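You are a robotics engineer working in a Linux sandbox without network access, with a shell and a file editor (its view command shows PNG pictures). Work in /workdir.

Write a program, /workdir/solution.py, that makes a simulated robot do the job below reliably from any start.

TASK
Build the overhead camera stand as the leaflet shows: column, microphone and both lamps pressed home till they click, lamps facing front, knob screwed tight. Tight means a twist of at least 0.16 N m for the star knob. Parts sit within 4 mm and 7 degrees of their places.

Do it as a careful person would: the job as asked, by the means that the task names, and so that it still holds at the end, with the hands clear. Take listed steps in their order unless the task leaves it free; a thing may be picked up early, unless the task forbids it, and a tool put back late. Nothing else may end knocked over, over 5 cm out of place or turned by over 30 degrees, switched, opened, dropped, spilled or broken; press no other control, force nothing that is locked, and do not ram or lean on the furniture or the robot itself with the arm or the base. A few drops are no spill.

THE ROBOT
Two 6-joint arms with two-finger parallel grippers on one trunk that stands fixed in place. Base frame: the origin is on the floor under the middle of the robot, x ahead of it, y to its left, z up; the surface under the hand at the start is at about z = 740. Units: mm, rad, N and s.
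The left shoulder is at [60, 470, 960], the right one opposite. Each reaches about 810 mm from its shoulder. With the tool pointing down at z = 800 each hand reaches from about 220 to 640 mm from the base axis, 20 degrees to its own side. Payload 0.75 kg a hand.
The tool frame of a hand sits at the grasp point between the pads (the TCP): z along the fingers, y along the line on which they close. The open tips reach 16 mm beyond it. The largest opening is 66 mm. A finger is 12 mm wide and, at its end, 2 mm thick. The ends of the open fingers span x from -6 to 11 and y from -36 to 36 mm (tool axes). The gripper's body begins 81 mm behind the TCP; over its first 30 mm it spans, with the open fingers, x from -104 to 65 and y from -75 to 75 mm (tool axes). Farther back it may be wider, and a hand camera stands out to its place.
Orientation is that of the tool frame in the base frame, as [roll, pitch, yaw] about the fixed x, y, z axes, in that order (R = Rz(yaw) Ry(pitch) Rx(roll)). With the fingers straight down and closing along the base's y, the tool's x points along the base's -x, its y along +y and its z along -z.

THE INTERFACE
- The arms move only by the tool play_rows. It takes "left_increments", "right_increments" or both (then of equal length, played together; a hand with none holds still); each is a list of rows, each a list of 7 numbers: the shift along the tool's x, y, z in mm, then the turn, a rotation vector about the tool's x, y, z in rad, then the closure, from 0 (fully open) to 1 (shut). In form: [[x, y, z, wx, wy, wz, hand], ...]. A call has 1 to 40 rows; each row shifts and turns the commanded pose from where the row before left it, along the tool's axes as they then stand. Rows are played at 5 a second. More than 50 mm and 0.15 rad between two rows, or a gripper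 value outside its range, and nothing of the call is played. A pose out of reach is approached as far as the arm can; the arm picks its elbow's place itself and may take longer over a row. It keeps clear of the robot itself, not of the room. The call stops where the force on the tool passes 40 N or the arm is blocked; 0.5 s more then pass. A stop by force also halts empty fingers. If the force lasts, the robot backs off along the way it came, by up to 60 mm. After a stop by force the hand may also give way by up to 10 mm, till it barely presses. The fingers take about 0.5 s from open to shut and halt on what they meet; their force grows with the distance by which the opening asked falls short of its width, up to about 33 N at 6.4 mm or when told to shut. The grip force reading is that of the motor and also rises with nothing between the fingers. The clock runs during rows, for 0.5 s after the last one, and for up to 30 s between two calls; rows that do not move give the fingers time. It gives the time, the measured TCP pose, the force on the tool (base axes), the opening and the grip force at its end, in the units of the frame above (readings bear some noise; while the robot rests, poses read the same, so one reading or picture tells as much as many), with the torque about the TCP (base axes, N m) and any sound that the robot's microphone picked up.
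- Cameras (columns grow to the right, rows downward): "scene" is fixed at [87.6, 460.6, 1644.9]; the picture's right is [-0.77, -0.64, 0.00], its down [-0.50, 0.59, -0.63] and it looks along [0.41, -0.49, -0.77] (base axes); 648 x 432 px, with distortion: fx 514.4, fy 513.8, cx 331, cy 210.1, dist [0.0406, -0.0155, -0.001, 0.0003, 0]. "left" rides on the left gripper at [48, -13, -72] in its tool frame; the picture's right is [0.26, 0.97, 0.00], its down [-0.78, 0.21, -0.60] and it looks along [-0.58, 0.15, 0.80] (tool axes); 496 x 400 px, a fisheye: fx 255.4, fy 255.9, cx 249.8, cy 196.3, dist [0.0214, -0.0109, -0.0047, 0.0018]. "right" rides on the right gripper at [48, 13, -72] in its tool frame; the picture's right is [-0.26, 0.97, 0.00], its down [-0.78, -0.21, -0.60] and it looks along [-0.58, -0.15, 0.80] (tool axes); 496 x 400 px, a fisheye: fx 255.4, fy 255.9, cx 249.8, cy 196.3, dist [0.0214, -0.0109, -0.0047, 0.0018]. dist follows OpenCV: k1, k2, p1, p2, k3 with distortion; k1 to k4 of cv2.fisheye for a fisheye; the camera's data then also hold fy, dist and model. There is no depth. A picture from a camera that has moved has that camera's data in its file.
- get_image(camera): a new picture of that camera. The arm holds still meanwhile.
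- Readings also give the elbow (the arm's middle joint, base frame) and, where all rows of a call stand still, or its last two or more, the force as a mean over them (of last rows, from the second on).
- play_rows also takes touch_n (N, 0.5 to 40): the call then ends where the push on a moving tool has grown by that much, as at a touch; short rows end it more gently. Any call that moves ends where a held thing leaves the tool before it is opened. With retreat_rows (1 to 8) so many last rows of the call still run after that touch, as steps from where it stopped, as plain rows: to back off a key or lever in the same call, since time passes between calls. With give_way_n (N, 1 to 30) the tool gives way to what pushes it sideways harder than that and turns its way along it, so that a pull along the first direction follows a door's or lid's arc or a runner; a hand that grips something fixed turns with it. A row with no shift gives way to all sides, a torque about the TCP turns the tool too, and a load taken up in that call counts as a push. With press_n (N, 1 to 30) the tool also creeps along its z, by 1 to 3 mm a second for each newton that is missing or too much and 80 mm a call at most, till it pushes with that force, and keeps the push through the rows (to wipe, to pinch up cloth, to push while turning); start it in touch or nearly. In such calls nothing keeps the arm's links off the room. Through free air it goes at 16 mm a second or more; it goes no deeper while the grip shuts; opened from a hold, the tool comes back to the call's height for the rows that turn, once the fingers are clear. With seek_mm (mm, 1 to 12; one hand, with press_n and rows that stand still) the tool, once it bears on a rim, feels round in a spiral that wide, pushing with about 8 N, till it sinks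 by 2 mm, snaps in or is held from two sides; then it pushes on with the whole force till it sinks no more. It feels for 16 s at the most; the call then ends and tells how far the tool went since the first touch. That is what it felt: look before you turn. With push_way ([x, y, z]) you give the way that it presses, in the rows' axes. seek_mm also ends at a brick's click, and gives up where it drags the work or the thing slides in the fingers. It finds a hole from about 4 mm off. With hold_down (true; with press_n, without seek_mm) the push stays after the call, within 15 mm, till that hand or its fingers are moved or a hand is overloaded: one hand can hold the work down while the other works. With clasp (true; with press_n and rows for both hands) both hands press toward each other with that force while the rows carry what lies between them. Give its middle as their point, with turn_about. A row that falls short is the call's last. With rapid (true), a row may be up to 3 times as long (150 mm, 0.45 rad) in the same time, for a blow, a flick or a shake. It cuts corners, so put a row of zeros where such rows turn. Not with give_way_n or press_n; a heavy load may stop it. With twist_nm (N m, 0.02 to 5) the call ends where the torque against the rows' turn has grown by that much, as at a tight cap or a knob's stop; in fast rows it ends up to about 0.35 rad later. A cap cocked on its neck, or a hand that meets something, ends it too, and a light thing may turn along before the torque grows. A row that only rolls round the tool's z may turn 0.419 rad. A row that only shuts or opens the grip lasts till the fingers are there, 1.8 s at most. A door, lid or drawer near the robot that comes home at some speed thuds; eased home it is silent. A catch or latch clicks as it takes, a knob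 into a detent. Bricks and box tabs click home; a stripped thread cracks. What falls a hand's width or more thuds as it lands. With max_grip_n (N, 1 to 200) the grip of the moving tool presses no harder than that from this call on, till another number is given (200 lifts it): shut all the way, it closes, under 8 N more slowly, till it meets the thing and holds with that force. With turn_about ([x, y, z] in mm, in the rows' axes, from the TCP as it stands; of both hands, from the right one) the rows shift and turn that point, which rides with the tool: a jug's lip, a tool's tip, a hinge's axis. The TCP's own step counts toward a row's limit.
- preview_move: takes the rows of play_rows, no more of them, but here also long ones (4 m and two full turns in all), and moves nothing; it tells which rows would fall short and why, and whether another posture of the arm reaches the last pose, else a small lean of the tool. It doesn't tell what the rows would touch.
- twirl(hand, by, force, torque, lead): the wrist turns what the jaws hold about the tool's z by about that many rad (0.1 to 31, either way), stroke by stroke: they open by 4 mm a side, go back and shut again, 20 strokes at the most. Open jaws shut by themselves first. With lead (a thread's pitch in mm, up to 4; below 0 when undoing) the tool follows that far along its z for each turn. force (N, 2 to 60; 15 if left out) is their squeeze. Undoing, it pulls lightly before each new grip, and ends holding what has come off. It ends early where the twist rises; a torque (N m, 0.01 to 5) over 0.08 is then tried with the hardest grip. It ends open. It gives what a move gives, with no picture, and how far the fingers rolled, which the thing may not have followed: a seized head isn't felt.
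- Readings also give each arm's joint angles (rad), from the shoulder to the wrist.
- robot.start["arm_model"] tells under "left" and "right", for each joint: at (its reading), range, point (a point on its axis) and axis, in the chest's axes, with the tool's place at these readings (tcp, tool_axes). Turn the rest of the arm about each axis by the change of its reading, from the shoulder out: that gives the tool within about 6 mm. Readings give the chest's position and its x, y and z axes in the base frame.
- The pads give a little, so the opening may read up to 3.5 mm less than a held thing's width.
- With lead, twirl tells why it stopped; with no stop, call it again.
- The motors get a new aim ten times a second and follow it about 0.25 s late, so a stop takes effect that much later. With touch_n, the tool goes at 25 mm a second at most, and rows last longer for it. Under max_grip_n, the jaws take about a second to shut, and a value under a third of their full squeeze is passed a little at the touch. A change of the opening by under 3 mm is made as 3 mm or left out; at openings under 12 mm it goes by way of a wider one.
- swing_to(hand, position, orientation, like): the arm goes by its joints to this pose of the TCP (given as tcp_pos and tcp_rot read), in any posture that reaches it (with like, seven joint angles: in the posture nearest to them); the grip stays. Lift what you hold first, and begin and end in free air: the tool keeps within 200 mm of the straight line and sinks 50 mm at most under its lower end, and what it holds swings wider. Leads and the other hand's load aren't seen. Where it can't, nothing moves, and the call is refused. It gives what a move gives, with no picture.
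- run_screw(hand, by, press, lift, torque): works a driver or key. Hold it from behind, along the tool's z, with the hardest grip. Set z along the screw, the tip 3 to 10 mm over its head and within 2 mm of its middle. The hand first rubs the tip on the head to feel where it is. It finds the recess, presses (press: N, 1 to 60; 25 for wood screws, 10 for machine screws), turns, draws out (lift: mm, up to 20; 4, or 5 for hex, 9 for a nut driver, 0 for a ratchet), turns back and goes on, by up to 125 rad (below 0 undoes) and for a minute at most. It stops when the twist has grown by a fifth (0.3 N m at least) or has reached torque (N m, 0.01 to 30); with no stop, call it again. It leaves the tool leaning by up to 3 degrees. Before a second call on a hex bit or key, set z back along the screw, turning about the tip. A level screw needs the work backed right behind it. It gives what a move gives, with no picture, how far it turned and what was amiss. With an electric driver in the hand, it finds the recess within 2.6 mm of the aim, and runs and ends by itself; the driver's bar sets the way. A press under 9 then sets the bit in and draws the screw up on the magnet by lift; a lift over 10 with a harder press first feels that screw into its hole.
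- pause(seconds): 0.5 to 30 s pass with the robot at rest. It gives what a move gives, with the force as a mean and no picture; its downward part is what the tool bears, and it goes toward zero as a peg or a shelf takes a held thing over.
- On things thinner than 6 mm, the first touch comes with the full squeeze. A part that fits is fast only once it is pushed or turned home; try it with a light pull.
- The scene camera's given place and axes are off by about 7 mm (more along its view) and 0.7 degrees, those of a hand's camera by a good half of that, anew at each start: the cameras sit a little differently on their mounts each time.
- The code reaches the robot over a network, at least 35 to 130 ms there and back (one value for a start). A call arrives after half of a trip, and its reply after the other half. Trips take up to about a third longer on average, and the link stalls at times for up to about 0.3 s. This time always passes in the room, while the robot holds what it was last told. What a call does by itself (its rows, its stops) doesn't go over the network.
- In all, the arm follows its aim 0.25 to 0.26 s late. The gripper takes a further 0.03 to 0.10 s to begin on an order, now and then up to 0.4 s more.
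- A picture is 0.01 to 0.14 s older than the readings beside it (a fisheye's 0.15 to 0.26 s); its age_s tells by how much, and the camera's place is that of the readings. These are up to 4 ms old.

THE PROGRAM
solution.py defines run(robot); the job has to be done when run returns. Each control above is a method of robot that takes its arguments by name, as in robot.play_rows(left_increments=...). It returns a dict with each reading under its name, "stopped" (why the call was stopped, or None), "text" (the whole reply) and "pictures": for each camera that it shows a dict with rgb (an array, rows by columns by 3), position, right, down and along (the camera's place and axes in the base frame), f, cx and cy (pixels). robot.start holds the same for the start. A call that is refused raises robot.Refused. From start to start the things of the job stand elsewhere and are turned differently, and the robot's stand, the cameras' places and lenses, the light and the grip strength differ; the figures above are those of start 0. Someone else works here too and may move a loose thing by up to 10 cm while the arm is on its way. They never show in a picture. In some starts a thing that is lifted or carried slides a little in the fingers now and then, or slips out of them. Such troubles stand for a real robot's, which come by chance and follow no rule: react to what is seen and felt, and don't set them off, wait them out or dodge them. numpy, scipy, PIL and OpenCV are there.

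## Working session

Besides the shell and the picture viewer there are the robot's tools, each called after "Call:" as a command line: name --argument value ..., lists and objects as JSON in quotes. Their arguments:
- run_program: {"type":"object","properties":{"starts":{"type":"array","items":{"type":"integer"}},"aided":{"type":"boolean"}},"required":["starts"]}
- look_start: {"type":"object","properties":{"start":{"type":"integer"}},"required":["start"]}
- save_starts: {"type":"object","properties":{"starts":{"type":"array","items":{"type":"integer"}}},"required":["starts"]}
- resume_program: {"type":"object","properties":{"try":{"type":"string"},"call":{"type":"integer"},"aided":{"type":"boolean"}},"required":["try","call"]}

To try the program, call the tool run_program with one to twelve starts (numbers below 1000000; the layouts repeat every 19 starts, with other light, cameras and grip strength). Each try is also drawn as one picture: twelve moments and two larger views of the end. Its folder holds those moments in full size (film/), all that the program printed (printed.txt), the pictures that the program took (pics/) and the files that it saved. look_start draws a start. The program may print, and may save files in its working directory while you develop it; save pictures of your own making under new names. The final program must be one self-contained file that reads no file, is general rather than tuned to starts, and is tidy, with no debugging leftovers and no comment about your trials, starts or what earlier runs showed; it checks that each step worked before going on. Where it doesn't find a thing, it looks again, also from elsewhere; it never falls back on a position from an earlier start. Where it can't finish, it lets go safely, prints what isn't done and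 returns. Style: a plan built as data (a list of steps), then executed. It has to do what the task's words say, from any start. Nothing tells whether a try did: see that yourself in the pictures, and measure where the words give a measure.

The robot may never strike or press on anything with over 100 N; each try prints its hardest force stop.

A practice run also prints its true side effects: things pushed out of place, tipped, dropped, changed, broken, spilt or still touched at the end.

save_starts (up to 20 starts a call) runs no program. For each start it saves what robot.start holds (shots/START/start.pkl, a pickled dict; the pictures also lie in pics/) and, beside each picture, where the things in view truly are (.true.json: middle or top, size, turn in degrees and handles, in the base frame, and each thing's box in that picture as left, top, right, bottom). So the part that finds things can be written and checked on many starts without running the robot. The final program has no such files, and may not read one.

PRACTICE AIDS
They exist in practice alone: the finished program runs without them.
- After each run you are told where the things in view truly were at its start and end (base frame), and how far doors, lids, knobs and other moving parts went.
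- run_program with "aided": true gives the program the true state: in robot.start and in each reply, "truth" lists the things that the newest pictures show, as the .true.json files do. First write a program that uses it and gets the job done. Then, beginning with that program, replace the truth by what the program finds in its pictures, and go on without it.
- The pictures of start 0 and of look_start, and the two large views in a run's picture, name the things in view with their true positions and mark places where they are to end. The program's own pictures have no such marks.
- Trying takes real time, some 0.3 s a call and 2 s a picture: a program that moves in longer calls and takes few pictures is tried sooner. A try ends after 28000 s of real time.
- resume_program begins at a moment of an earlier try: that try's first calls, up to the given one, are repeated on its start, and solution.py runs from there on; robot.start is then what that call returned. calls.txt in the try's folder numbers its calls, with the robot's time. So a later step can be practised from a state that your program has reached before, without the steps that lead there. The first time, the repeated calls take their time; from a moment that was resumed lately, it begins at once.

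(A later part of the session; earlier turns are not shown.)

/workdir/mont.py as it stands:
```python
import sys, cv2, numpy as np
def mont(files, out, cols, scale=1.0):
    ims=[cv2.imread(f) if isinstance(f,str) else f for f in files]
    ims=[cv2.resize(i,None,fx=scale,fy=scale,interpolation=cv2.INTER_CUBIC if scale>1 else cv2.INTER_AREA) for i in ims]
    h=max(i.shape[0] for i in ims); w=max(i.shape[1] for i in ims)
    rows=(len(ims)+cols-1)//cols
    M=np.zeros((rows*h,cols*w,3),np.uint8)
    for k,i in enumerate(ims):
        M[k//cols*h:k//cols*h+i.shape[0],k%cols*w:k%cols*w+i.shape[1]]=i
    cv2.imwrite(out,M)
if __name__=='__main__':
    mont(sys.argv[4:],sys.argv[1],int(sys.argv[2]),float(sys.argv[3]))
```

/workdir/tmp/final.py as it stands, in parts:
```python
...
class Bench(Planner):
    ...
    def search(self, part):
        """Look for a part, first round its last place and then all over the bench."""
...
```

```bash
cd /workdir; cat src/h_job.py
```

```text
# ---------------------------------------------------------------- looking and handling
# How a part may have moved in the fingers since the last look: by how far it slid down, and the doubt of that.
SLIDES = [(0, np.r_[0.4, 0.1, 0.4, 0.003, 0.01, 0.003]),
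          *[(depth, np.r_[3, 0.2, 3, 0.005, 0.1, 0.005]) for depth in (0, 6, 12, 18)],
          (0, np.r_[9, 0.4, 9, 0.02, 0.4, 0.02])]
SHIFTS = spread(0.25, 0.05, 0.03, 0.15), spread(4, 0.3, 0.3, 3)


class Bench(Planner):
    """Both arms at work: looking, taking, setting down."""

    def __init__(self, robot):
        arms = [Arm(robot, side) for side in ('left', 'right')]
        self.boards = {arm.side: Thing(arm.side + ' board', 'board') for arm in arms}
        self.parts = {'base': Thing('base'), **{name: Thing(name, nest[0]) for name, nest in NESTS.items()}}
        super().__init__(arms, [*self.boards.values(), *self.parts.values()])
        self.base, self.busy = self.parts['base'], list(arms)

    def travel(self, arm, goal):
        """Go to a pose by a clear way, with the other arm out of the way."""
        for other in self.busy:
            if other is not arm:
                self.park(other)
        self.busy = [arm]
        self.go(arm, goal)

    def go(self, arm, goal):
        arm.resync()
        distance, angle = apart(goal, arm.T)
        if not (arm.glide(goal) if distance < 20 and angle < 8 else arm.follow(self.way(arm, goal), rest=3)):
            raise Trouble(f'the {arm.side} arm was stopped')
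        if apart(goal, arm.T)[0] > 35:
            arm.lose_aim()
            raise Trouble(f'the {arm.side} arm has not arrived')

    def park(self, arm):
        self.go(arm, pose((330, 500 * arm.outward, 1030), facing(0)))

    def snap(self, arm):
        view = arm.picture()
        mask_fingers(view)
        arm.cast = view.sort_colours(arm.cast)
        self.doubt(arm, np.full(6, 0.0012))
        return view

    def look(self, arm, *watched):
        """Take a picture and learn from all that is known in it. Its fits tell what was seen."""
        view = self.snap(arm)
        view.fits = {}
        near = [t for t in self.things if t.known and not isinstance(t.parent, Arm) and
                (t in watched or norm(t.middle - view.T[:3, 3]) < 260 + 1.2 * t.shape.size)]
        loose = sorted((t for t in near if t.root is not self.base), key=lambda t: -t.shape.size)
        for thing in loose:
            if thing not in watched:
                self.see(view, thing, least=0.45, share=0.55)
        self.track_stand(view, [t for t in near if t not in loose], watched)
        for thing in watched:
            if thing in loose:
                self.track(view, [thing], [partial(self.doubt, thing, sigma) for sigma in SHIFTS])
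        if arm.load:
            self.track(view, [arm.load], [partial(self.slide, arm, *slide) for slide in SLIDES], 0.76)
        return view

    def slide(self, arm, depth, sigma):
        part = arm.load
        part.local = shifted(part.local, -depth * arm.T[2, :3] * [1, 0, 1])
        self.doubt(part, sigma, part.pivot)

    def track(self, view, things, doubts, enough=0.72):
        """Fit things, with more and more doubt of their poses until they fit well. Gives how well they do."""
        before, best = self.snapshot(), (-1.0, None, {})
        for doubt in doubts:
            doubt()
            fits = {t: fit for t in things for fit in [self.see(view, t)] if fit}
            counts = np.array([fit.count for fit in fits.values()])
            edges = counts @ [fit.edges * fit.good for fit in fits.values()] / max(counts.sum(), 1)
            if edges > best[0] + 0.05:
                best = edges, self.snapshot() if edges else before, fits
            self.restore(before)
            if not fits or best[0] > enough:
                break
        self.restore(best[1])
        self.aim(view)
        view.fits.update({t: fit for t, fit in best[2].items() if fit.good})
        return best[0]

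    def track_stand(self, view, parts, watched):
        """Follow the stand by those of its parts that show best; a picture that belies it is marked."""
        def steady():
            self.doubt(self.base, SHIFTS[0])
            for part in parts:
                if part.seated:
                    self.doubt(part, part.play / 10)

        def shaken(sigma):
            base = self.base.T
            self.put(self.base, flat(*base[:2, 3], TABLE, yaw_of(base)), sigma)
            for part in parts:
                if part.seated:
                    self.put(part, part.parent.T @ part.home, part.play, part.parent)
            self.doubt_waists(sigma[0])

        self.aim(view)
        counts = {t: view.marks(t.shape, t.T, view.in_line(t.shape, t.T, self.bodies(t))).weight.sum() for t in parts}
        shown = sorted((t for t in parts if counts[t] > 25), key=lambda t: -counts[t] * (1 + (t is self.base)))
        shown = [t for i, t in enumerate(shown) if i < 4 or t in watched]
        view.stand = self.track(view, shown, [steady, partial(shaken, SHIFTS[1])])
        plain = sum(counts[t] for t in shown) > 150
        if plain and view.stand < 0.4:
            view.stand = max(view.stand, self.track(view, shown, [partial(shaken, spread(12, 0.3, 0.3, 6))]))
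        view.belied = plain and view.stand < 0.25

    def look_at(self, point, distance, *watched, arms=None, **whence):
        arms = arms or [arm for arm in self.arms if not arm.load]
        arm, T = self.viewpoint(np.array(point, float), distance, arms, **whence)
        if arm is None:
            return []
        self.travel(arm, T)
        if not arm.load:
            arm.grip(WIDEST)
        return [self.look(arm, *watched)]

    def approach(self, arm, goal, *watched):
        """Go to a pose that depends on the stand's, and make sure that the stand is where it is thought to be."""
        views = []
        for _ in range(4):
            self.travel(arm, goal())
            self.widen(arm)
            view = self.look(arm, *watched)
            if view.stand > 0.55 or views and views[-1].stand > 0.55 and not view.belied:
                return
            views += self.look_at(self.base.middle + 50 * EZ, 260, arms=[arm], unlike=[v.T for v in views])
            if not views or views[-1].stand < 0.4:
                self.search(self.base)
        raise Trouble('the stand is not where it is looked for')

    def gauge_fingers(self, arm):
        """Learn how the camera sits on the hand, from the outline of the fingers."""
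        for _ in range(3):
            view = arm.picture()
            shape, cover = fingers_shape(arm.width, arm.mount), self.cover(view, arm)
            fit = max((view.align(shape, arm.T, cover, seed=seed) for seed in range(5)), key=lambda f: f.edges)
            if fit.edges > 0.9:
                break
            self.go(arm, nudged(arm.T, np.r_[15, 0, 0, 0, 0, 0.25]))
        self.learn(view, arm, fit)

    def find_board(self, arm):
        board = self.boards[arm.side]
        for x, y in ((450, 270), (420, 380), (440, 160), (560, 300), (330, 280)):
            spot = np.array([x, y * arm.outward, TABLE])
            self.travel(arm, self.viewpoint(spot, 350, [arm])[1])
            if arm.cast is None:
                self.gauge_fingers(arm)
            view = self.snap(arm)
            before = self.snapshot()
            if self.find(board, [view.silhouette()], spot[:2], 200):
                board.local = board.local @ flat(0, 0, 0, 90 * round((-90 - yaw_of(board.T)) / 90))
                self.doubt(arm, np.full(6, 0.006))
                self.doubt(board, spread(3, 0, 0, 1))
                fit = self.see(view, board)
                if fit and fit.good and fit.edges > 0.7 and fit.share > 0.6:
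                    return view
                self.restore(before)
        raise Trouble(f'the {board.name} is not to be seen')

    def survey(self):
        """Find the boards, the base and the parts."""
        views = []
        for arm in self.arms[::-1]:
            views.append(self.find_board(arm))
            board = self.boards[arm.side]
            if arm.side == 'right':
                self.corner, self.leaflet = board.T[:2, 3] - [219, 375], board.T[:2, 3] + [135, 320]
            for x, y in ((110, 130), (-120, 130), (-20, -170)):
                views += self.look_at(board.T[:3, 3] + [x, y * arm.outward, 0], 330, arms=[arm])
            if not self.base.known:
                self.find(self.base, views[-4:], (500, 0), 250)
        for name, (_, side, nest) in NESTS.items():
            board, part = self.boards[side], self.parts[name]
            part.place = carry(board.T, nest)
            self.choose(part, views, [board.T @ pose(nest)], 0.4, board, spread(1.5, 0.7, 0.7, 2))
        for name, (_, side, _) in NESTS.items():
            if not self.parts[name].known:
                self.find(self.parts[name], views, self.boards[side].T[:2, 3], 215)
        for part in self.parts.values():
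            if not part.known:
                self.search(part)
        self.bound_leaflet()

    def search(self, part):
        """Look for a part, first round its last place and then all over the bench."""
        place = np.maximum((part.middle if part.known else part.place)[:2], self.corner + 30)
        spots = sorted(product((320, 460, 600), range(-520, 521, 173)), key=lambda spot: norm(spot - place))
        part.home, views, mistakes = None, [], []
        for spot in [place, place, *spots]:
            views += self.look_at([*spot, TABLE + BOARD], 300, unlike=[view.T for view in views[-1:]])
            for _ in range(3 if len(views) > 1 else 0):
                before = self.snapshot()
                if not self.find(part, views[-4:], spot, 160, mistakes):
                    break
                mistakes.append(part.middle)
                if self.verify(part):
                    return self.bound_leaflet()
                self.restore(before)
        raise Trouble(f'the {part.name} is not to be found')

    def verify(self, part):
        """Whether closer looks bear out a find. They also tell better how the part lies."""
        views, place = [], part.middle
        for _ in range(2):
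            views += self.look_at(place, 160 + part.shape.size / 2, unlike=[view.T for view in views])
        fits = [self.fit(view, part) for view in views] if self.find(part, views, place[:2], 25) else []
        return any(fit and fit.edges > 0.56 and fit.share > 0.35 for fit in fits)

    def find_front(self, part):
        """Look at a part from one side after another until its front is known."""
        views = []
        for _ in range(5):
            if part.kind in SIDED and not part.told:
                views += self.look_at(part.middle, 190, part, unlike=[view.T for view in views])

    def find_foot(self, lamp):
        """Look at a lamp's ends in turn for the hole in its foot. Where none shows, it is underneath."""
        faces = [lamp.T @ end @ LAMP_FOOT for end in LAMP_ENDS]
        signs, views = np.array([0.1 * (face[2, 2] < -0.7) for face in faces]), []
        for i in [*range(4)] * 2:
            if signs[i] == 0 and signs.max() < 0.2:
                unlike = [view.T for view in views]
                for view in self.look_at(lamp.middle, 170, lamp, unlike=unlike, side=faces[i][:3, 2]):
                    pits = np.array([view.contrast(face, 2.5, (11, 9), self.bodies(lamp)) for face in faces])
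                    signs, views = signs - np.nan_to_num(pits + 0.3), views + [view]
        down = faces[signs.argmax()][:3, 2]
        lamp.local = lamp.local @ min(LAMP_ENDS, key=lambda end: (lamp.T @ end)[:3, 2] @ down)
        lamp.tumbled = False

    def take(self, part, plan):
        """Grip a part as a plan says, made anew after each look at it. Gives the move that was chosen."""
        if any(arm.load for arm in self.arms):
            raise Trouble('a hand is not free')
        seen = False
        for _ in range(8):
            if not part.known:
                self.search(part)
            if part.tumbled:
                self.find_foot(part)
            self.find_front(part)
            move = plan()
            if move is None:
                self.search(part)
                raise Trouble(f'the {part.name} cannot be gripped')
            arm, T = move.arm, move.lying @ move.hold.tool
            distance, angle = apart(backed(T, STAND_OFF), arm.T)
            if seen and distance < 14 and angle < 12:
                if self.close_on(part, move):
                    return move
                seen = False
            else:
                self.travel(arm, backed(T, STAND_OFF))
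                arm.grip(WIDEST)
                seen = part in self.look(arm, part).fits
            if not seen:
                self.search(part)
        raise Trouble(f'the {part.name} could not be taken')

    def close_on(self, part, move):
        arm, hold = move.arm, move.hold
        part.local = part.local @ inv(part.T) @ move.lying
        arm.grip(move.opening)
        arm.settle(backed(part.T @ hold.tool, 22), 3.0)
        if part not in self.look(arm, part).fits or apart(part.T @ hold.tool, arm.T)[1] > 15:
            arm.shift(backed(arm.T, 25))
            return False
        arm.settle(part.T @ hold.tool, 2.2, PAD, step=7)
        local = inv(arm.T) @ part.T
        arm.grip(0.0)
        if not -5 < arm.width - hold.width < 3:
            arm.grip(move.opening)
            arm.shift(backed(arm.T, STAND_OFF))
            return False
        if part is not self.base:
            centre, across = carry(local, hold.centre), local[:3, :3] @ hold.tool[:3, 1]
            if hold.round:
                across = unit(EY - local[1, 2] * local[:3, 2])
            R = rot(np.cross(across, EY)) @ local[:3, :3]
            part.origin, part.pivot = part.T, hold.centre
            part.parent, part.local = arm, pose(centre * [1, 0, 1] - R @ hold.centre, R)
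            self.forget(part, np.full(6, 1e-3))
            self.doubt(part, np.r_[1.2, 0.6, 1.2, np.radians([1, 2.5, 1])], part.pivot)
            arm.load, part.home = part, None
        return True

    def let_go(self, arm):
        """Open the fingers, draw back, and open them wide if there is room."""
        part, width = arm.load, arm.width
        arm.bear(0)
        if part:
            self.put(part, part.T, spread(1.5, 2, 1.5, 3))
            arm.load, part.pivot = None, np.zeros(3)
        arm.grip(min(width + 11, WIDEST))
        arm.shift(backed(arm.T, 32))
        self.widen(arm)

    def widen(self, arm):
        for opening in (WIDEST, 50.0, 30.0):
            if not arm.load and opening > arm.opening and self.room(arm, opening, [arm.T], self.bodies()) > 5:
                arm.grip(opening)

    def set_down(self, arm, rest):
        part = arm.load
        self.travel(arm, raised(rest, 20) @ inv(part.local))
        self.look(arm, part)
        arm.glide(raised(rest, -2) @ inv(part.local), step=5, free=False)
        self.let_go(arm)
        self.look(arm, part)

    def recover(self):
        """After trouble, get both hands empty and into free air."""
        for arm in self.arms:
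            part = arm.load
            if part and arm.empty:
                part.place, part.parent, part.local, part.pivot, arm.load = part.middle, None, None, np.zeros(3), None
            elif part and self.clearance(carry(part.T, part.shape.skin), self.bodies(part)) < 0:
                self.let_go(arm)
            elif part:
                self.set_down(arm, self.plan_rest(arm))
                part.tumbled = part.kind == 'lamp'
            if not arm.load and self.room(arm, arm.width, [arm.T], self.bodies()) < 12:
                self.let_go(arm)
```

```bash
cd /workdir; sed -n 1,240p src/i_job.py
```

```text
# ---------------------------------------------------------------- the job
class Seat:
    """A part's place on its carrier. Heights count from there: at `over` the part is clear of the carrier, at
    `entry` it meets the rim of the fit, at `rest` it bears before it is pressed or screwed, and from `fall`
    it may be let slide where the hand can't follow. Within `slack` it counts as down. Its play is in mm, degrees
    of tilt and degrees of turn."""

    def __init__(self, carrier, place, over, entry, rest=0.0, fall=0, slack=4.5, play=(0.5, 1.0, 2.0)):
        self.carrier, self.place, self.slack = carrier, np.array(place, float), slack
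        self.over, self.entry, self.rest, self.falls = over, entry, rest, range(0, fall + 1, 6)
        self.inside = max(entry - 4.5, (entry + rest) / 2)
        self.play = spread(play[0], 0.7, *play[1:])

    def on(self, carrier, height=0.0, aside=(0, 0)):
        return carrier.T @ pose(self.place + (*aside, height))

    def miss(self, carrier, part):
        return carry(inv(self.on(carrier)), part.T[:3, 3])


def skew(carrier, part):
    """By how many degrees a part is turned from the way in which it belongs on its carrier."""
    if not HABITS[part.kind][0]:
        return tilt_of(inv(carrier.T) @ part.T)
    return min(apart(carrier.T @ twin, part.T)[1] for twin in twins(part.kind))


SEATS = {
    'battery': Seat('base', (48.1, -45, 18), 18, 18, play=(0.6, 1.0, 1.5)),
    'column': Seat('base', (0, 20, 18), 34, 34, 1.0, play=(0.2, 0.3, 0.4)),
    'short spacer': Seat('column', (0, 0, 34), 126, 112, fall=42),
    'lamp bar': Seat('column', (0, 0, 56), 104, 90, fall=24, play=(0.5, 1.8, 2.2)),
    'left lamp': Seat('lamp bar', (-78, 0, 12), 8, 8, 1.5),
    'right lamp': Seat('lamp bar', (78, 0, 12), 8, 8, 1.5),
    'long spacer': Seat('column', (0, 0, 82), 78, 64, fall=12),
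    'boom': Seat('column', (0, 0, 122), 38, 24, play=(0.5, 1.8, 2.2)),
    'knob': Seat('column', (0, 0, 148), 12, 12, 7.6, play=(0.5, 0.7, 20)),
    'counterweight': Seat('boom', (0, 60, 12), 18, 18),
    'microphone': Seat('boom', (0, -55, 12), 8, 8, 1.5),
    'camera': Seat('boom', (0, -112, 4), 23, 12, fall=6, slack=6.5, play=(0.7, 1.0, 1.5)),
}

# For each kind that is pressed: the height at which the fingertips press it, and their opening.
PRESSES = {'column': (146, 12.0), 'lamp': (36, 0.0), 'microphone': (45, 6.0), 'stud': (160, 0.0)}
# The forces of a press, call by call. A call ends at 40 N, so a stiff fit needs its last push all at once.
GRADUAL = (0, 0, 0, 4, 8), *[(force,) for force in range(11, 39, 3)]
ABRUPT = (0, 0, 0, 4, 8, 12), (16, 20), (48,)
ASIDES = (0, 0), (0, 0), (2.5, 0), (-2.5, 0), (0, 2.5), (0, -2.5), (3, 3), (-3, -3), (3, -3), (-3, 3)
ASTRAY, SLID, FIRM, TIGHT, STROKE = 8.0, 10.0, 32.0, 0.25, 2.1
CLICKS = 'snap', 'click'

PLAN = [
    ('find', 'base'),
    ('site', 'base'),
    ('fit', 'battery'),
    ('fit', 'column'),
    ('press', 'column'),
    ('fit', 'short spacer'),
    ('fit', 'lamp bar'),
    ('fit', 'left lamp'),
    ('press', 'left lamp'),
    ('fit', 'right lamp'),
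    ('press', 'right lamp'),
    ('fit', 'long spacer'),
    ('fit', 'boom'),
    ('fit', 'knob'),
    ('tighten', 'knob'),
    ('fit', 'counterweight'),
    ('fit', 'microphone'),
    ('press', 'microphone'),
    ('fit', 'camera'),
]

# The steps that put the column home again, should it come out of its click once the stack is on it.
REPAIR = [
    ('unscrew', 'knob'),
    ('press', 'column'),
    ('fit', 'knob'),
    ('tighten', 'knob'),
]


class Job(Bench):
    clicks = 0

    def execute(self, plan):
        """Do the steps in their order, each with a few tries. Gives those that are left undone."""
        for done, (action, name) in enumerate(plan):
            for _ in range(5):
                if self.attempt(getattr(self, 'do_' + action), self.parts[name]):
                    break
                self.attempt(self.recover)
            else:
                return plan[done:]
        return []

    def attempt(self, action, *arguments):
        try:
            action(*arguments)
        except Exception as trouble:
            print('Trouble:', trouble)
            return False
        return True

    def do_find(self, _):
        self.survey()

    def stand_cost(self, poses):
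        """How badly the base would stand at some poses: the knob needs an upright hand, and the parts need room."""
        def placed(points):
            return np.asarray(points) @ poses[:, :3, :3].transpose(0, 2, 1) + poses[:, None, :3, 3]

        socket, skin = placed([SEATS['column'].place])[:, 0, :2], self.base.shape.skin
        near, far = np.sort([np.linalg.norm(socket - arm.shoulder[:2], axis=1) for arm in self.arms], axis=0)
        rim = placed(skin[(skin[:, 2] == 16) & (np.abs(skin[:, :2]) > [79, 69]).any(1)])
        room = np.min([shape.distance(carry(inv(T), rim.reshape(-1, 3))).reshape(len(poses), -1).min(1)
                       for shape, T in self.bodies(self.base)], axis=0)
        edge = rim[..., 0].min(1) - self.corner[0]
        faults = np.array([(near - 532) / 12, (far - 590) / 45, (28 - room) / 12, (22 - edge) / 8])
        return (np.maximum(faults, 0) ** 2).sum(0) + 50 * (room < 4)

    def better_site(self):
        """The nudge that would bring the base to a better place, or None."""
        here = self.base.T
        askew = np.radians(wrap(-90 - yaw_of(here)))
        ways = np.array(list(product(range(24, -241, -12), range(-120, 121, 12), [0], [0], [0], (0, askew / 2, askew))))
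        costs = self.stand_cost(np.array([nudged(here, way) for way in ways]))
        costs += np.linalg.norm(ways * [1, 2.5, 0, 0, 0, 150], axis=1) / 250
        now = self.stand_cost(here[None])[0]
        for i in np.argsort(costs):
            if costs[i] > now - 0.6:
                return None
            if self.stand_cost(np.array([nudged(here, ways[i] * n / 8) for n in range(1, 8)])).max() < now + 25:
                return ways[i]

    def plan_drag(self):
        base, way, options = self.base, self.better_site(), []
        for arm, hold in product(self.arms, holds('base', base.T) if way is not None else []):
            T = base.T @ hold.tool
            weak = 4 * (abs(T[:3, 1] @ unit(way[:3])) < 0.7) + 3 * (hold.cost > 0.3)
            sideways = unit(way[:3]) @ unit(np.cross(EZ, T[:3, 3] - arm.shoulder))
            goal = nudged(base.T, way / max(1, norm(way[:3]) / (40 if weak else 80), abs(way[5]) / 0.25))
            cost = strain(arm, T, backed(T, STAND_OFF), goal @ hold.tool)
            if np.isfinite(cost):
                extra, opening = self.rate_pick(arm, base, base.T, hold, self.bodies())
                cost += extra + weak + 4 * sideways ** 2 + 0.1 * np.abs(arm.solve(T) - arm.joints).sum()
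                options.append(SimpleNamespace(cost=cost, arm=arm, lying=base.T, hold=hold, opening=opening, seat=goal))
        return min((o for o in options if np.isfinite(o.cost)), key=lambda o: o.cost, default=None)

    def do_site(self, base):
        """Draw the base to where both arms can work on it."""
        for _ in range(6):
            if self.better_site() is None:
                return
            move = self.take(base, self.plan_drag)
            arm = move.arm
            local = inv(arm.T) @ base.T
            goal = move.seat @ inv(local)
            push = arm.give(12 * unit(gap(goal, arm.T)[:3]))
            for _ in range(3):
                if not arm.glide(goal, free=False, push=push) or apart(goal, arm.T)[0] < 5:
                    break
                push = push + 0.6 * (arm.solve(goal) - arm.joints)
            moved = arm.T @ local
            self.put(base, flat(*moved[:2, 3], TABLE, yaw_of(moved)), spread(5, 0.3, 0.1, 4))
            self.let_go(arm)
            if base not in self.look(arm, base).fits:
                self.search(base)

    def do_fit(self, part):
        """Take a part, if need be by way of a rest on the table, and put it in its seat."""
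        seat = SEATS[part.name]
        carrier = self.parts[seat.carrier]

        def threaded():
            miss = seat.miss(carrier, part)
            return norm(miss[:2]) < 6 and -5 < miss[2] < seat.over + 5 and skew(carrier, part) < 15

        def plan():
            seats = [seat.on(carrier) @ twin for twin in twins(part.kind)]
            if threaded():
                seats = [min(seats, key=lambda T: apart(T, part.T)[1])]
            move = self.plan_move(part, part.T, seats, seat.over + 12, seat.falls)
            return move or self.plan_detour(part, seats, seat.over + 12, seat.falls)

        for _ in range(4):
            if part.seated:
                return
            move = self.take(part, plan)
            arm = move.arm
            if not threaded():
                self.clicks = self.heard(*CLICKS)
                arm.glide(raised(arm.T, LIFT), step=8, free=False)
            self.look(arm, part)
            slid = norm(carry(part.local, part.pivot) - PAD) > SLID and not threaded()
            if slid or apart(move.seat, seat.on(carrier))[0] > 30:
                self.set_down(arm, part.origin if slid else move.seat)
                continue
            twin = min(twins(part.kind), key=lambda twin: apart(carrier.T @ twin, move.seat)[1])
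            Fitting(self, arm, seat, twin).run(threaded())
            top = max(seat.miss(carrier, part)[2], seat.rest) + 4
            self.let_go(arm)
            self.confirm(part, arm, np.arange(seat.rest, top, 5))
        raise Trouble(f'the {part.name} could not be fitted')

    def confirm(self, part, arm, heights):
        """See that a part is in its seat, at the first of some heights; if not, see where it is."""
        seat = SEATS[part.name]
        carrier = self.parts[seat.carrier]
        loose = np.maximum(seat.play, spread(1.2, 2.2, 1.2, 2))
        self.put(part, seat.on(carrier, heights[0]), loose, carrier)
        part.home, views = None, [self.look(arm, carrier)]
        for _ in range(3):
            guesses = [seat.on(carrier, height) for height in heights]
            if self.choose(part, views, guesses, 0.28, carrier, loose):
                miss = seat.miss(carrier, part)
                if norm(miss[:2]) < 4 and abs(miss[2] - heights[0]) < seat.slack and skew(carrier, part) < 7:
                    part.home, part.play = pose(seat.place + heights[0] * EZ), seat.play
                    if part.kind not in ('lamp bar', 'boom'):
                        self.put(part, carrier.T @ part.home, part.play, carrier)
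                    return
                if len(views) > 1:
                    raise Trouble(f'the {part.name} is not down in its seat')
            views += self.look_at(part.middle, 190, carrier, unlike=[view.T for view in views])
        self.search(part)
        raise Trouble(f'the {part.name} has left its seat')

    def reach_over(self, part, point, height, leans, opening):
        """Bring a point of a hand above a part, look, and give the arm and the tool's pose in the part's axes."""
        for choice in leans:
            turns = [facing(heading, lean) for heading in range(-180, 180, 10) for lean in choice]
            poses = np.array([pose(carry(part.T, height * EZ) - R @ point, R) for R in turns])
            arm, T = self.best_pose(poses, opening, self.arms, self.bodies(part), 28)
            if arm:
                break
        else:
            raise Trouble(f'the {part.name} is out of reach')
        hold = inv(part.T) @ T
        self.approach(arm, lambda: raised(part.T @ hold, 28), part)
        arm.grip(opening)
```

```bash
cd /workdir; sed -n 240,460p src/i_job.py
```

```text
        arm.grip(opening)
        return arm, hold

    def heard(self, *sounds):
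        return sum(arm.heard.count(sound) for arm in self.arms for sound in sounds)

    def clicked(self):
        return self.heard(*CLICKS) > self.clicks

    def popped(self):
        """Whether something has been heard to come out of its click and not to go home again."""
        return self.heard('pop') > self.heard(*CLICKS) - sum(action == 'press' for action, _ in PLAN)

    def do_press(self, part):
        """Push on a part with the fingertips until it clicks, and ease off slowly, as a jolt may undo a click."""
        if not part.seated:
            self.do_fit(part)
        buried = part.kind == 'column' and self.parts['boom'].seated
        top, opening = PRESSES['stud' if buried else part.kind]
        for pushes in (GRADUAL, GRADUAL, ABRUPT):
            if self.clicked():
                break
            arm, hold = self.reach_over(part, TIP, top, [range(0, 41, 5)], opening)
            arm.settle(raised(part.T @ hold, 6), 1.5, TIP, step=6)
            touch, give = arm.solve(part.T @ hold), arm.give(-EZ)
            for forces in pushes:
                done = arm.follow([touch + give * force for force in forces], free=False)
                if not done or self.clicked() or pushes is GRADUAL and arm.force > FIRM:
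                    break
            arm.bear(0, rows=10)
            self.withdraw(arm)
            if not buried:
                self.confirm(part, arm, [0.0])
        if not self.clicked():
            raise Trouble(f'the {part.name} has not clicked')

    def straddle(self, knob):
        """Set open fingers round the knob, as upright as may be. Gives the arm."""
        arm, hold = self.reach_over(knob, PAD * EZ, 20, np.arange(0, 16, 3)[:, None], 46.0)
        arm.settle(knob.T @ hold, 1.5, step=6)
        return arm

    def withdraw(self, arm):
        arm.shift(raised(arm.T, 28))
        self.widen(arm)

    def do_unscrew(self, knob):
        """Spin the knob off its stud and lay it on the table."""
        seat, column = SEATS['knob'], self.parts['column']
        self.clicks = self.heard(*CLICKS)
        for _ in range(3 if knob.seated else 0):
            arm = self.straddle(knob)
            opening = arm.opening
            for _ in range(4):
                arm.bear(0)
                arm.roll(STROKE, 0.4)
                arm.grip(0.0)
                arm.roll(-STROKE, 0.3)
                arm.grip(opening)
            self.withdraw(arm)
            self.confirm(knob, arm, [min(seat.miss(column, knob)[2] + 3, seat.rest)])
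        if knob.parent is column:
            move = self.take(knob, lambda: self.plan_move(knob, knob.T, self.rests(knob), 30))
            move.arm.glide(raised(move.arm.T, LIFT), step=8, free=False)
            self.set_down(move.arm, move.seat)

    def do_tighten(self, knob):
        """Spin the knob down with a light grip, then twist it tight with a hard one."""
        if not knob.seated:
            self.do_fit(knob)
        seat, bound = SEATS['knob'], False
        for _ in range(8):
            arm = self.straddle(knob)
            if bound:
                tight = bound = self.twist(arm) and self.twist(arm, 0.3)
            else:
                tight, bound = False, self.spin(arm)
            self.withdraw(arm)
            knob.home, knob.play = pose(seat.place + 2 * EZ), spread(0.5, 3, 0.5, 20)
            self.put(knob, knob.parent.T @ knob.home, knob.play, knob.parent)
            if knob not in self.look(arm, knob, self.parts['boom']).fits:
                self.confirm(knob, arm, [4.0])
            if tight and seat.miss(knob.parent, knob)[2] < 3.5:
                return self.confirm(knob, arm, [0.0])
        raise Trouble('the knob does not come tight')

    def spin(self, arm):
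        """Turn the knob by some strokes, the first under a push to start its thread. Tells whether it binds."""
        opening, bound = arm.opening, False
        arm.bear(0)
        for stroke in range(5):
            arm.roll(-STROKE, 0.4)
            arm.grip(0.0, max_grip_n=10.0)
            held = not arm.empty
            if held and not stroke:
                arm.bear(3.0)
            bound = held and not arm.roll(STROKE, 0.3, twist_nm=0.1)
            if not stroke:
                arm.bear(0)
            arm.grip(opening, max_grip_n=200.0)
            if bound or not held:
                break
        return bound

    def twist(self, arm, within=1.4):
        """Tells whether the knob comes tight within some angle of a slow turn."""
        opening = arm.opening
        arm.bear(0)
        arm.roll(-0.7, 0.4)
        arm.grip(0.0)
        stopped = not arm.empty and not arm.roll(0.7, 0.04, twist_nm=TIGHT) and 'torque' in arm.stopped
        tight = stopped and arm.q[5] + 0.7 < within
        arm.grip(opening)
        return tight

    def clear_off(self):
        """Put down whatever is still held, and take both hands out of the way."""
        for _ in range(3):
            if any(arm.load for arm in self.arms):
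                self.attempt(self.recover)
        for arm in self.arms:
            self.attempt(self.park, arm)


class Fitting:
    """The way of one held part into its seat."""

    def __init__(self, bench, arm, seat, twin):
        self.bench, self.arm, self.seat, self.twin = bench, arm, seat, twin
        self.part, self.carrier = arm.load, bench.parts[seat.carrier]

    def tool(self, height, aside=(0, 0)):
        return self.seat.on(self.carrier, height, aside) @ self.twin @ inv(self.part.local)

    @property
    def miss(self):
        return self.seat.miss(self.carrier, self.part)

    def look(self):
        return self.bench.look(self.arm, self.part, self.carrier)

    def run(self, threaded):
        arm, height = self.arm, self.seat.over + 12
        for _ in range(2):
            if not threaded:
                self.bench.approach(arm, partial(self.tool, height), self.part, self.carrier)
            if self.work_in():
                return
            arm.shift(raised(arm.T, height - self.miss[2]))
            threaded = False
        raise Trouble(f'the {self.part.name} would not go in')

    def work_in(self):
        """Tells whether the part has gone in. Where it sticks at the rim, it is tried anew a little aside."""
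        seat, stuck = self.seat, True
        for tries, aside in enumerate(ASIDES):
            fresh = stuck and self.miss[2] > seat.inside
            if fresh:
                if self.miss[2] < seat.entry + 3 and not self.rise():
                    return True
                self.line_up(aside)
                self.arm.glide(self.tool(seat.entry + 3, aside), self.tool(max(seat.entry - 8, seat.rest - 3), aside),
                               step=3, free=False)
            depth = self.depth()
            stuck = self.sink(depth, fresh and self.miss[2] > seat.inside - 1) or not fresh
            if self.look().belied or norm(self.miss[:2]) > ASTRAY:
                return self.bench.clicked()
            if self.miss[2] < seat.inside and (self.miss[2] < depth + 5 or tries > 1):
                return True
        return False

    def rise(self):
        """Lift the part off the rim. Tells whether it comes, as it doesn't once a thread has it."""
        height = self.miss[2]
        self.arm.glide(raised(self.arm.T, 7), step=4, free=False)
        return self.seat.rest < 5 or self.miss[2] > height + 2.5

    def line_up(self, aside):
        for _ in range(3):
            self.arm.glide(self.tool(self.seat.entry + 5, aside), step=6)
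            self.look()
            if norm(self.miss[:2] - aside) < 2.5 and apart(self.tool(0), self.arm.T)[1] < 2:
                break

    def depth(self):
        """The height down to which the hand can take the part."""
        bench, seat = self.bench, self.seat
        return seat.rest + bench.rate_release(self.arm, self.tool(0), self.arm.width, seat.falls,
                                              bench.bodies(self.part))[1]

    def sink(self, depth, stuck):
        """Lower the part along the line that it has found, and stir where it sticks. Tells whether it is stuck."""
        arm, seat, stirs = self.arm, self.seat, 0
        for _ in range(12):
            height = self.miss[2]
            if height < min(depth + 2.5, seat.inside - 1):
                stuck = False
                break
            if stirs == 2 or norm(self.miss[:2]) > ASTRAY:
                break
            if stuck:
                arm.stir(self.part.local[:3, 3], 1.6 + 0.5 * stirs, 5.0)
                stuck = self.miss[2] > height - 2.5
                stirs = stirs + 1 if stuck else 0
            else:
                goal = max(height - (10 if height > seat.entry - 12 else 30), depth - 2)
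                arm.glide(self.tool(goal, self.miss[:2]), step=6, free=False)
                stuck = self.miss[2] > goal + 5
        arm.bear(0)
        return stuck


def run(robot):
    job = Job(robot)
    undone = job.execute(PLAN)
    if not undone and job.popped():
        undone = job.execute(REPAIR)
    job.clear_off()
    print('Not done: ' + ', '.join(f'{action} the {name}' for action, name in undone) if undone else 'All is done.')
```

```bash
cd /workdir; awk '{print}' runs/032_start113/calls.txt | sed -n 300,420p | awk '{printf "%s:%s:%s  ", $1,$2,substr($4,1,4)}'; echo; ls runs/032_start113/pics/*.png | xargs -n1 basename | sed 's/.png//' | tr '\n' ' ' | cut -c1-3000
```

```text
300:644.5:play  301:646.0:play  302:646.1:get_  303:652.2:play  304:657.4:play  305:657.5:get_  306:668.3:play  307:668.4:get_  308:673.5:play  309:680.4:play  310:680.4:get_  311:694.7:play  312:694.8:get_  313:702.6:play  314:707.2:play  315:707.3:get_  316:721.6:play  317:721.7:get_  318:726.8:play  319:734.8:play  320:734.9:get_  321:743.2:play  322:743.2:get_  323:760.4:play  324:765.3:play  325:765.3:get_  326:770.8:play  327:777.4:play  328:777.5:get_  329:797.6:play  330:797.7:get_  331:804.9:play  332:809.5:play  333:809.6:get_  334:830.7:play  335:830.8:get_  336:845.7:play  337:851.1:play  338:851.2:get_  339:864.6:play  340:869.0:play  341:869.1:get_  342:880.5:play  343:884.9:play  344:885.0:get_  345:894.7:play  346:894.8:get_  347:905.1:play  348:910.8:play  349:910.8:get_  350:918.9:play  351:918.9:get_  352:927.5:play  353:927.6:get_  354:935.5:play  355:935.5:get_  356:942.5:play  357:942.5:get_  358:947.7:play  359:954.8:play  360:954.9:get_  361:969.4:play  362:969.4:get_  363:977.2:play  364:977.3:get_  365:985.3:play  366:989.1:play  367:989.2:get_  368:996.6:play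  369:1000.0:play  370:1000.1:get_  371:1009.3:play  372:1009.4:get_  373:1013.9:play  374:1021.6:play  375:1021.6:get_  376:1036.3:play  377:1040.7:play  378:1040.8:get_  379:1045.6:play  380:1052.9:play  381:1053.0:get_  382:1067.4:play  383:1071.4:play  384:1071.5:get_  385:1079.8:play  386:1079.8:get_  387:1085.6:play  388:1085.6:get_  389:1099.2:play  390:1102.0:play  391:1102.0:get_  392:1109.4:play  393:1109.5:get_  394:1119.3:play  395:1119.3:get_  396:1127.8:play  397:1130.7:play  398:1130.7:get_  399:1136.1:play  400:1136.2:get_  401:1144.6:play  402:1144.7:get_  403:1153.7:play  404:1153.8:get_  405:1162.7:play  406:1163.5:play  407:1163.5:get_  408:1172.9:play  409:1173.0:get_  410:1181.9:play  411:1183.8:play  412:1183.9:get_  413:1192.8:play  414:1192.9:get_  415:1198.8:play  416:1198.8:get_  417:1207.7:play  418:1208.5:play  419:1208.5:get_  420:1218.0:play  
000_left 000_right 000_scene 006_right 007_right 010_right 012_right 015_right 019_left 020_left 023_left 025_left 028_left 033_right 036_right 047_right 052_left 055_left 068_left 071_left 074_left 086_left 090_right 094_right 098_right 102_right 106_right 112_right 115_right 118_right 122_right 125_right 127_right 131_right 136_right 140_left 143_left 147_left 150_left 152_left 157_left 162_left 165_left 176_left 179_left 182_left 186_left 190_left 192_left 198_left 204_left 206_left 209_left 213_left 216_left 218_left 224_left 229_left 232_left 235_left 239_left 241_left 243_left 246_left 252_left 254_left 261_left 264_left 267_left 271_left 273_left 275_left 278_left 284_left 287_right 298_right 301_left 304_left 308_left 311_left 313_left 319_left 324_left 328_right 331_right 335_right 340_right 344_left 346_left 349_right 352_right 355_left 357_left 361_right 363_right 366_left 370_right 372_right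 375_left 378_left 381_right 384_left 388_right 390_right 393_left 395_left 398_left 400_left 402_left 405_right 407_right 410_right 413_left 416_right 418_right 421_left 425_right 428_left 431_right 433_right 435_right 439_left 441_left 443_left 446_right 448_right 450_right 452_right 456_right 458_right 461_right 463_right 465_right 468_right 470_right 474_left 477_right 479_right 482_left 484_left 487_right 490_right 493_left 495_left 498_right 501_left 503_left 506_left 508_left 510_left 513_left 515_left 518_left 521_right 524_right 527_left 529_left 532_right 534_right 537_left 539_left 543_right 545_right 548_left 550_left 552_left 554_left 557_right 559_right 563_left 566_right 568_right 571_left 574_right 576_right 578_right 581_right 584_right 587_left 589_left 591_left 594_right 596_right 598_right 600_right 603_right 605_right 609_right 611_right 613_right 615_right 617_right 620_left 623_right 625_right 628_left 630_left 634_right 637_left 640_right 643_left 645_left 647_left 649_left 653_right 655_right 658_left 660_left 663_right 665_right 668_left 670_left 673_right 675_right 679_left 681_left 683_left 685_left 688_right 690_right 693_left 696_right 698_right 700_right 702_right 704_right 707_right 710_left 712_left 714_left 717_right 719_right 721_right 723_right 725_right 727_right 730_left 733_right 735_right 738_right 740_right 743_right 745_right 747_right 749_right 752_left 755_right 757_right 760_left 762_left 765_right 769_left 772_right 775_left 777_left 779_left 782_left 785_right 787_right 790_left 792_left 795_right 798_right 801_left 803_left 805_left 807_left 810_right 812_right 815_left 818_right 820_right 822_right 824_right 827_right 829_right 832_right 834_right 837_left 839_left 841_left 843_left 845_left 848_right 850_right 852_right 854_right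 857_right 859_right 862_right 864_right 866_right 868_right 871_right 873_right 875_right 
```

```bash
cd /workdir/runs/032_start113/pics; python3 /workdir/mont.py /workdir/tmp/s113.png 4 0.8 324_left.png 328_right.png 331_right.png 335_right.png 340_right.png 344_left.png 346_left.png 349_right.png 352_right.png 355_left.png 357_left.png 361_right.png; sed -n 270,302p ../calls.txt | awk '{printf "%s:%s:%s  ", $1,$2,substr($4,1,4)}'
```

```text
270:580.1:play  271:582.3:play  272:582.4:get_  273:591.6:play  274:591.6:get_  275:593.9:play  276:594.0:get_  277:597.0:play  278:598.6:play  279:601.0:play  280:602.9:play  281:603.9:play  282:604.0:get_  283:605.3:play  284:606.5:play  285:608.7:play  286:610.0:play  287:610.1:get_  288:617.2:play  289:623.1:play  290:623.1:get_  291:624.8:play  292:626.5:play  293:626.6:get_  294:628.8:play  295:630.1:play  296:632.3:play  297:632.4:get_  298:639.8:play  299:640.6:swin  300:644.5:play  301:646.0:play  302:646.1:get_  
```

View /workdir/tmp/s113.png

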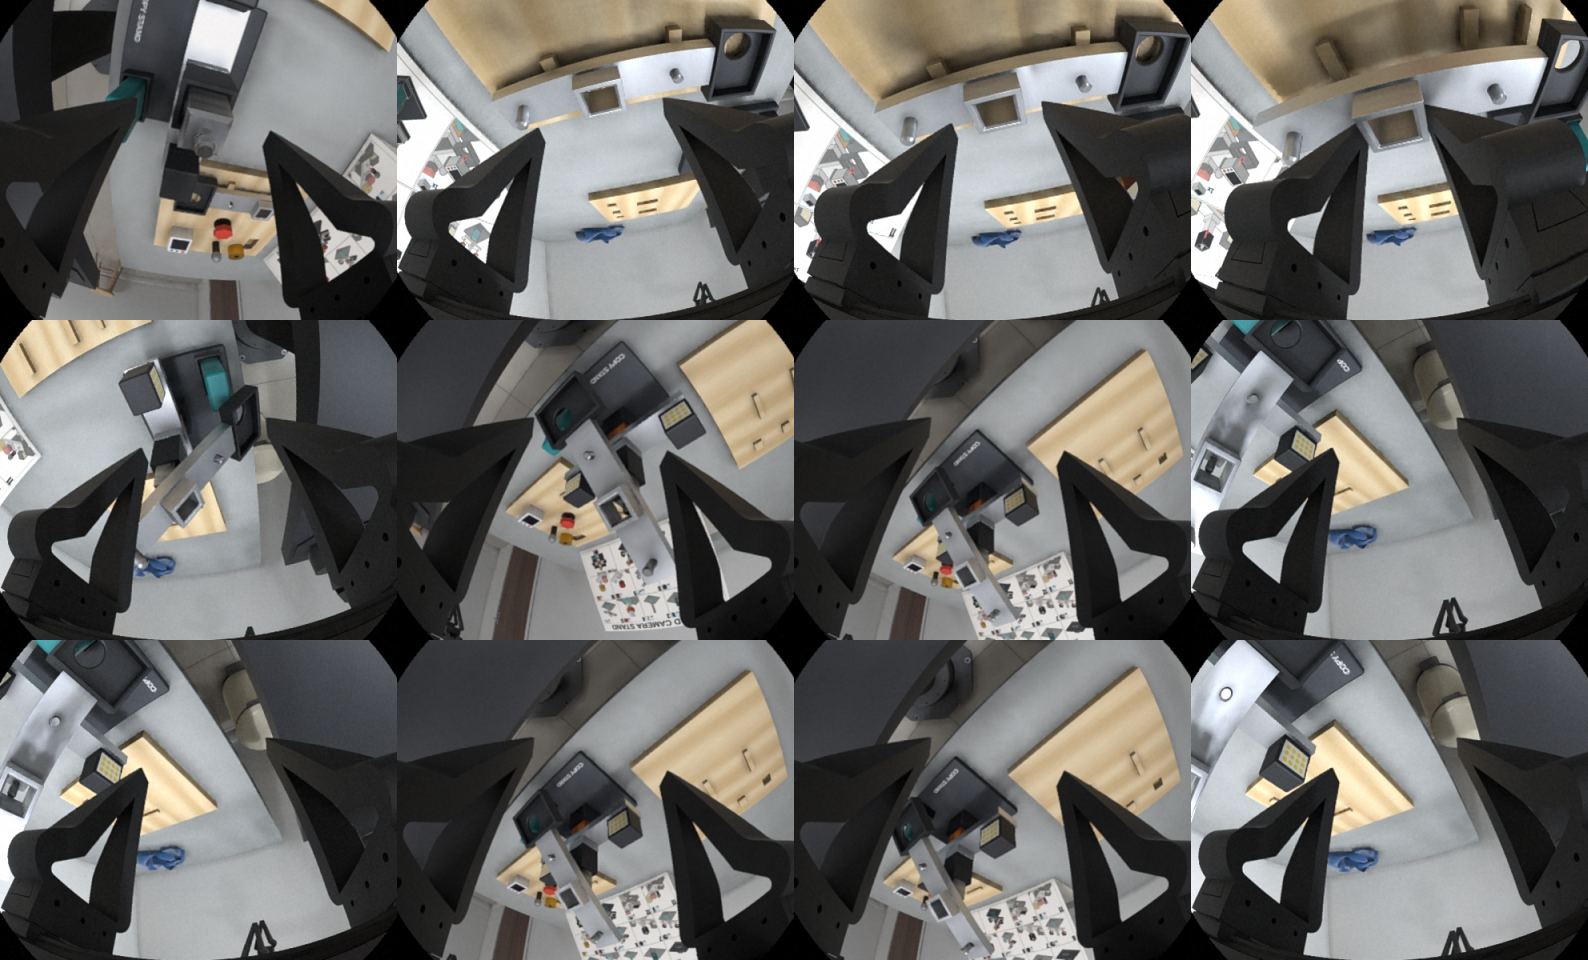

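```bash
cd /workdir; cat > exp/expo.py <<'EOF'
import glob, re, sys, numpy as np, cv2
rows={}
for f in glob.glob('runs/*/pics/000_left.png')+glob.glob('shots/*/pics/*left.png'):
    s=int(re.search(r'start(\d+)|shots/(\d+)',f).group(1) or re.search(r'shots/(\d+)',f).group(1))
    if s in rows: continue
    r=[]
    for side in('left','right'):
        im=cv2.imread(f.replace('left',side))
        if im is None: r.append(None); continue
        c=im[60:300,130:370].reshape(-1,3).astype(float)
        g=c[:,1]
        top=c[g>np.percentile(g,60)-1]
        r.append((np.median(top,0)[::-1], (c.min(1)>250).mean(), (c.max(1)>252).mean()))
    rows[s]=r
L=[(v[0][1],s,side,v) for s,r in rows.items() for side,v in zip('LR',r) if v]
L.sort(key=lambda x:(-x[0],-x[3][1]))
print(len(rows),'starts')
for g,s,side,v in L[:22]+L[-8:]: print(s,side,v[0],'%.2f %.2f'%v[1:])
print(np.percentile([x[0] for x in L],[1,5,25,50,75,95,99]))
EOF
python3 exp/expo.py; ls shots | tr '\n' ' '
```

```text
107 starts
111 L [255. 255. 255.] 0.62 0.76
111 R [254. 253. 249.] 0.18 0.28
70 R [253. 238. 223.] 0.09 0.22
18 R [254. 238. 213.] 0.09 0.27
52 R [253. 234. 219.] 0.09 0.22
33 R [227. 233. 235.] 0.00 0.02
113 R [247. 232. 214.] 0.12 0.17
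20 R [251. 230. 213.] 0.08 0.19
112 L [223. 228. 221.] 0.00 0.08
66 R [245. 227. 213.] 0.00 0.11
109 R [241. 223. 212.] 0.09 0.12
97 R [229. 223. 217.] 0.01 0.01
80 L [232. 223. 212.] 0.00 0.11
15 R [231. 222. 217.] 0.05 0.09
32 R [228. 222. 214.] 0.01 0.08
66 L [221. 220. 214.] 0.00 0.05
26 L [213. 220. 213.] 0.00 0.07
6 R [241. 219. 211.] 0.07 0.11
16 R [224. 218. 215.] 0.04 0.06
100 L [226. 218. 207.] 0.01 0.06
2 R [228. 217. 205.] 0.06 0.08
91 L [208. 217. 213.] 0.00 0.05
48 L [162. 152. 146.] 0.00 0.00
85 R [155. 152. 149.] 0.00 0.00
114 L [153. 151. 148.] 0.00 0.00
96 L [147. 149. 148.] 0.00 0.00
89 L [147. 147. 142.] 0.00 0.00
107 L [135. 142. 145.] 0.00 0.00
69 L [142. 141. 139.] 0.00 0.00
50 L [135. 135. 132.] 0.00 0.00
[142.65 159.65 179.25 192.   204.75 223.   238.  ]
0 1 10 11 12 13 14 15 16 17 18 2 3 4 5 6 7 8 9 
```

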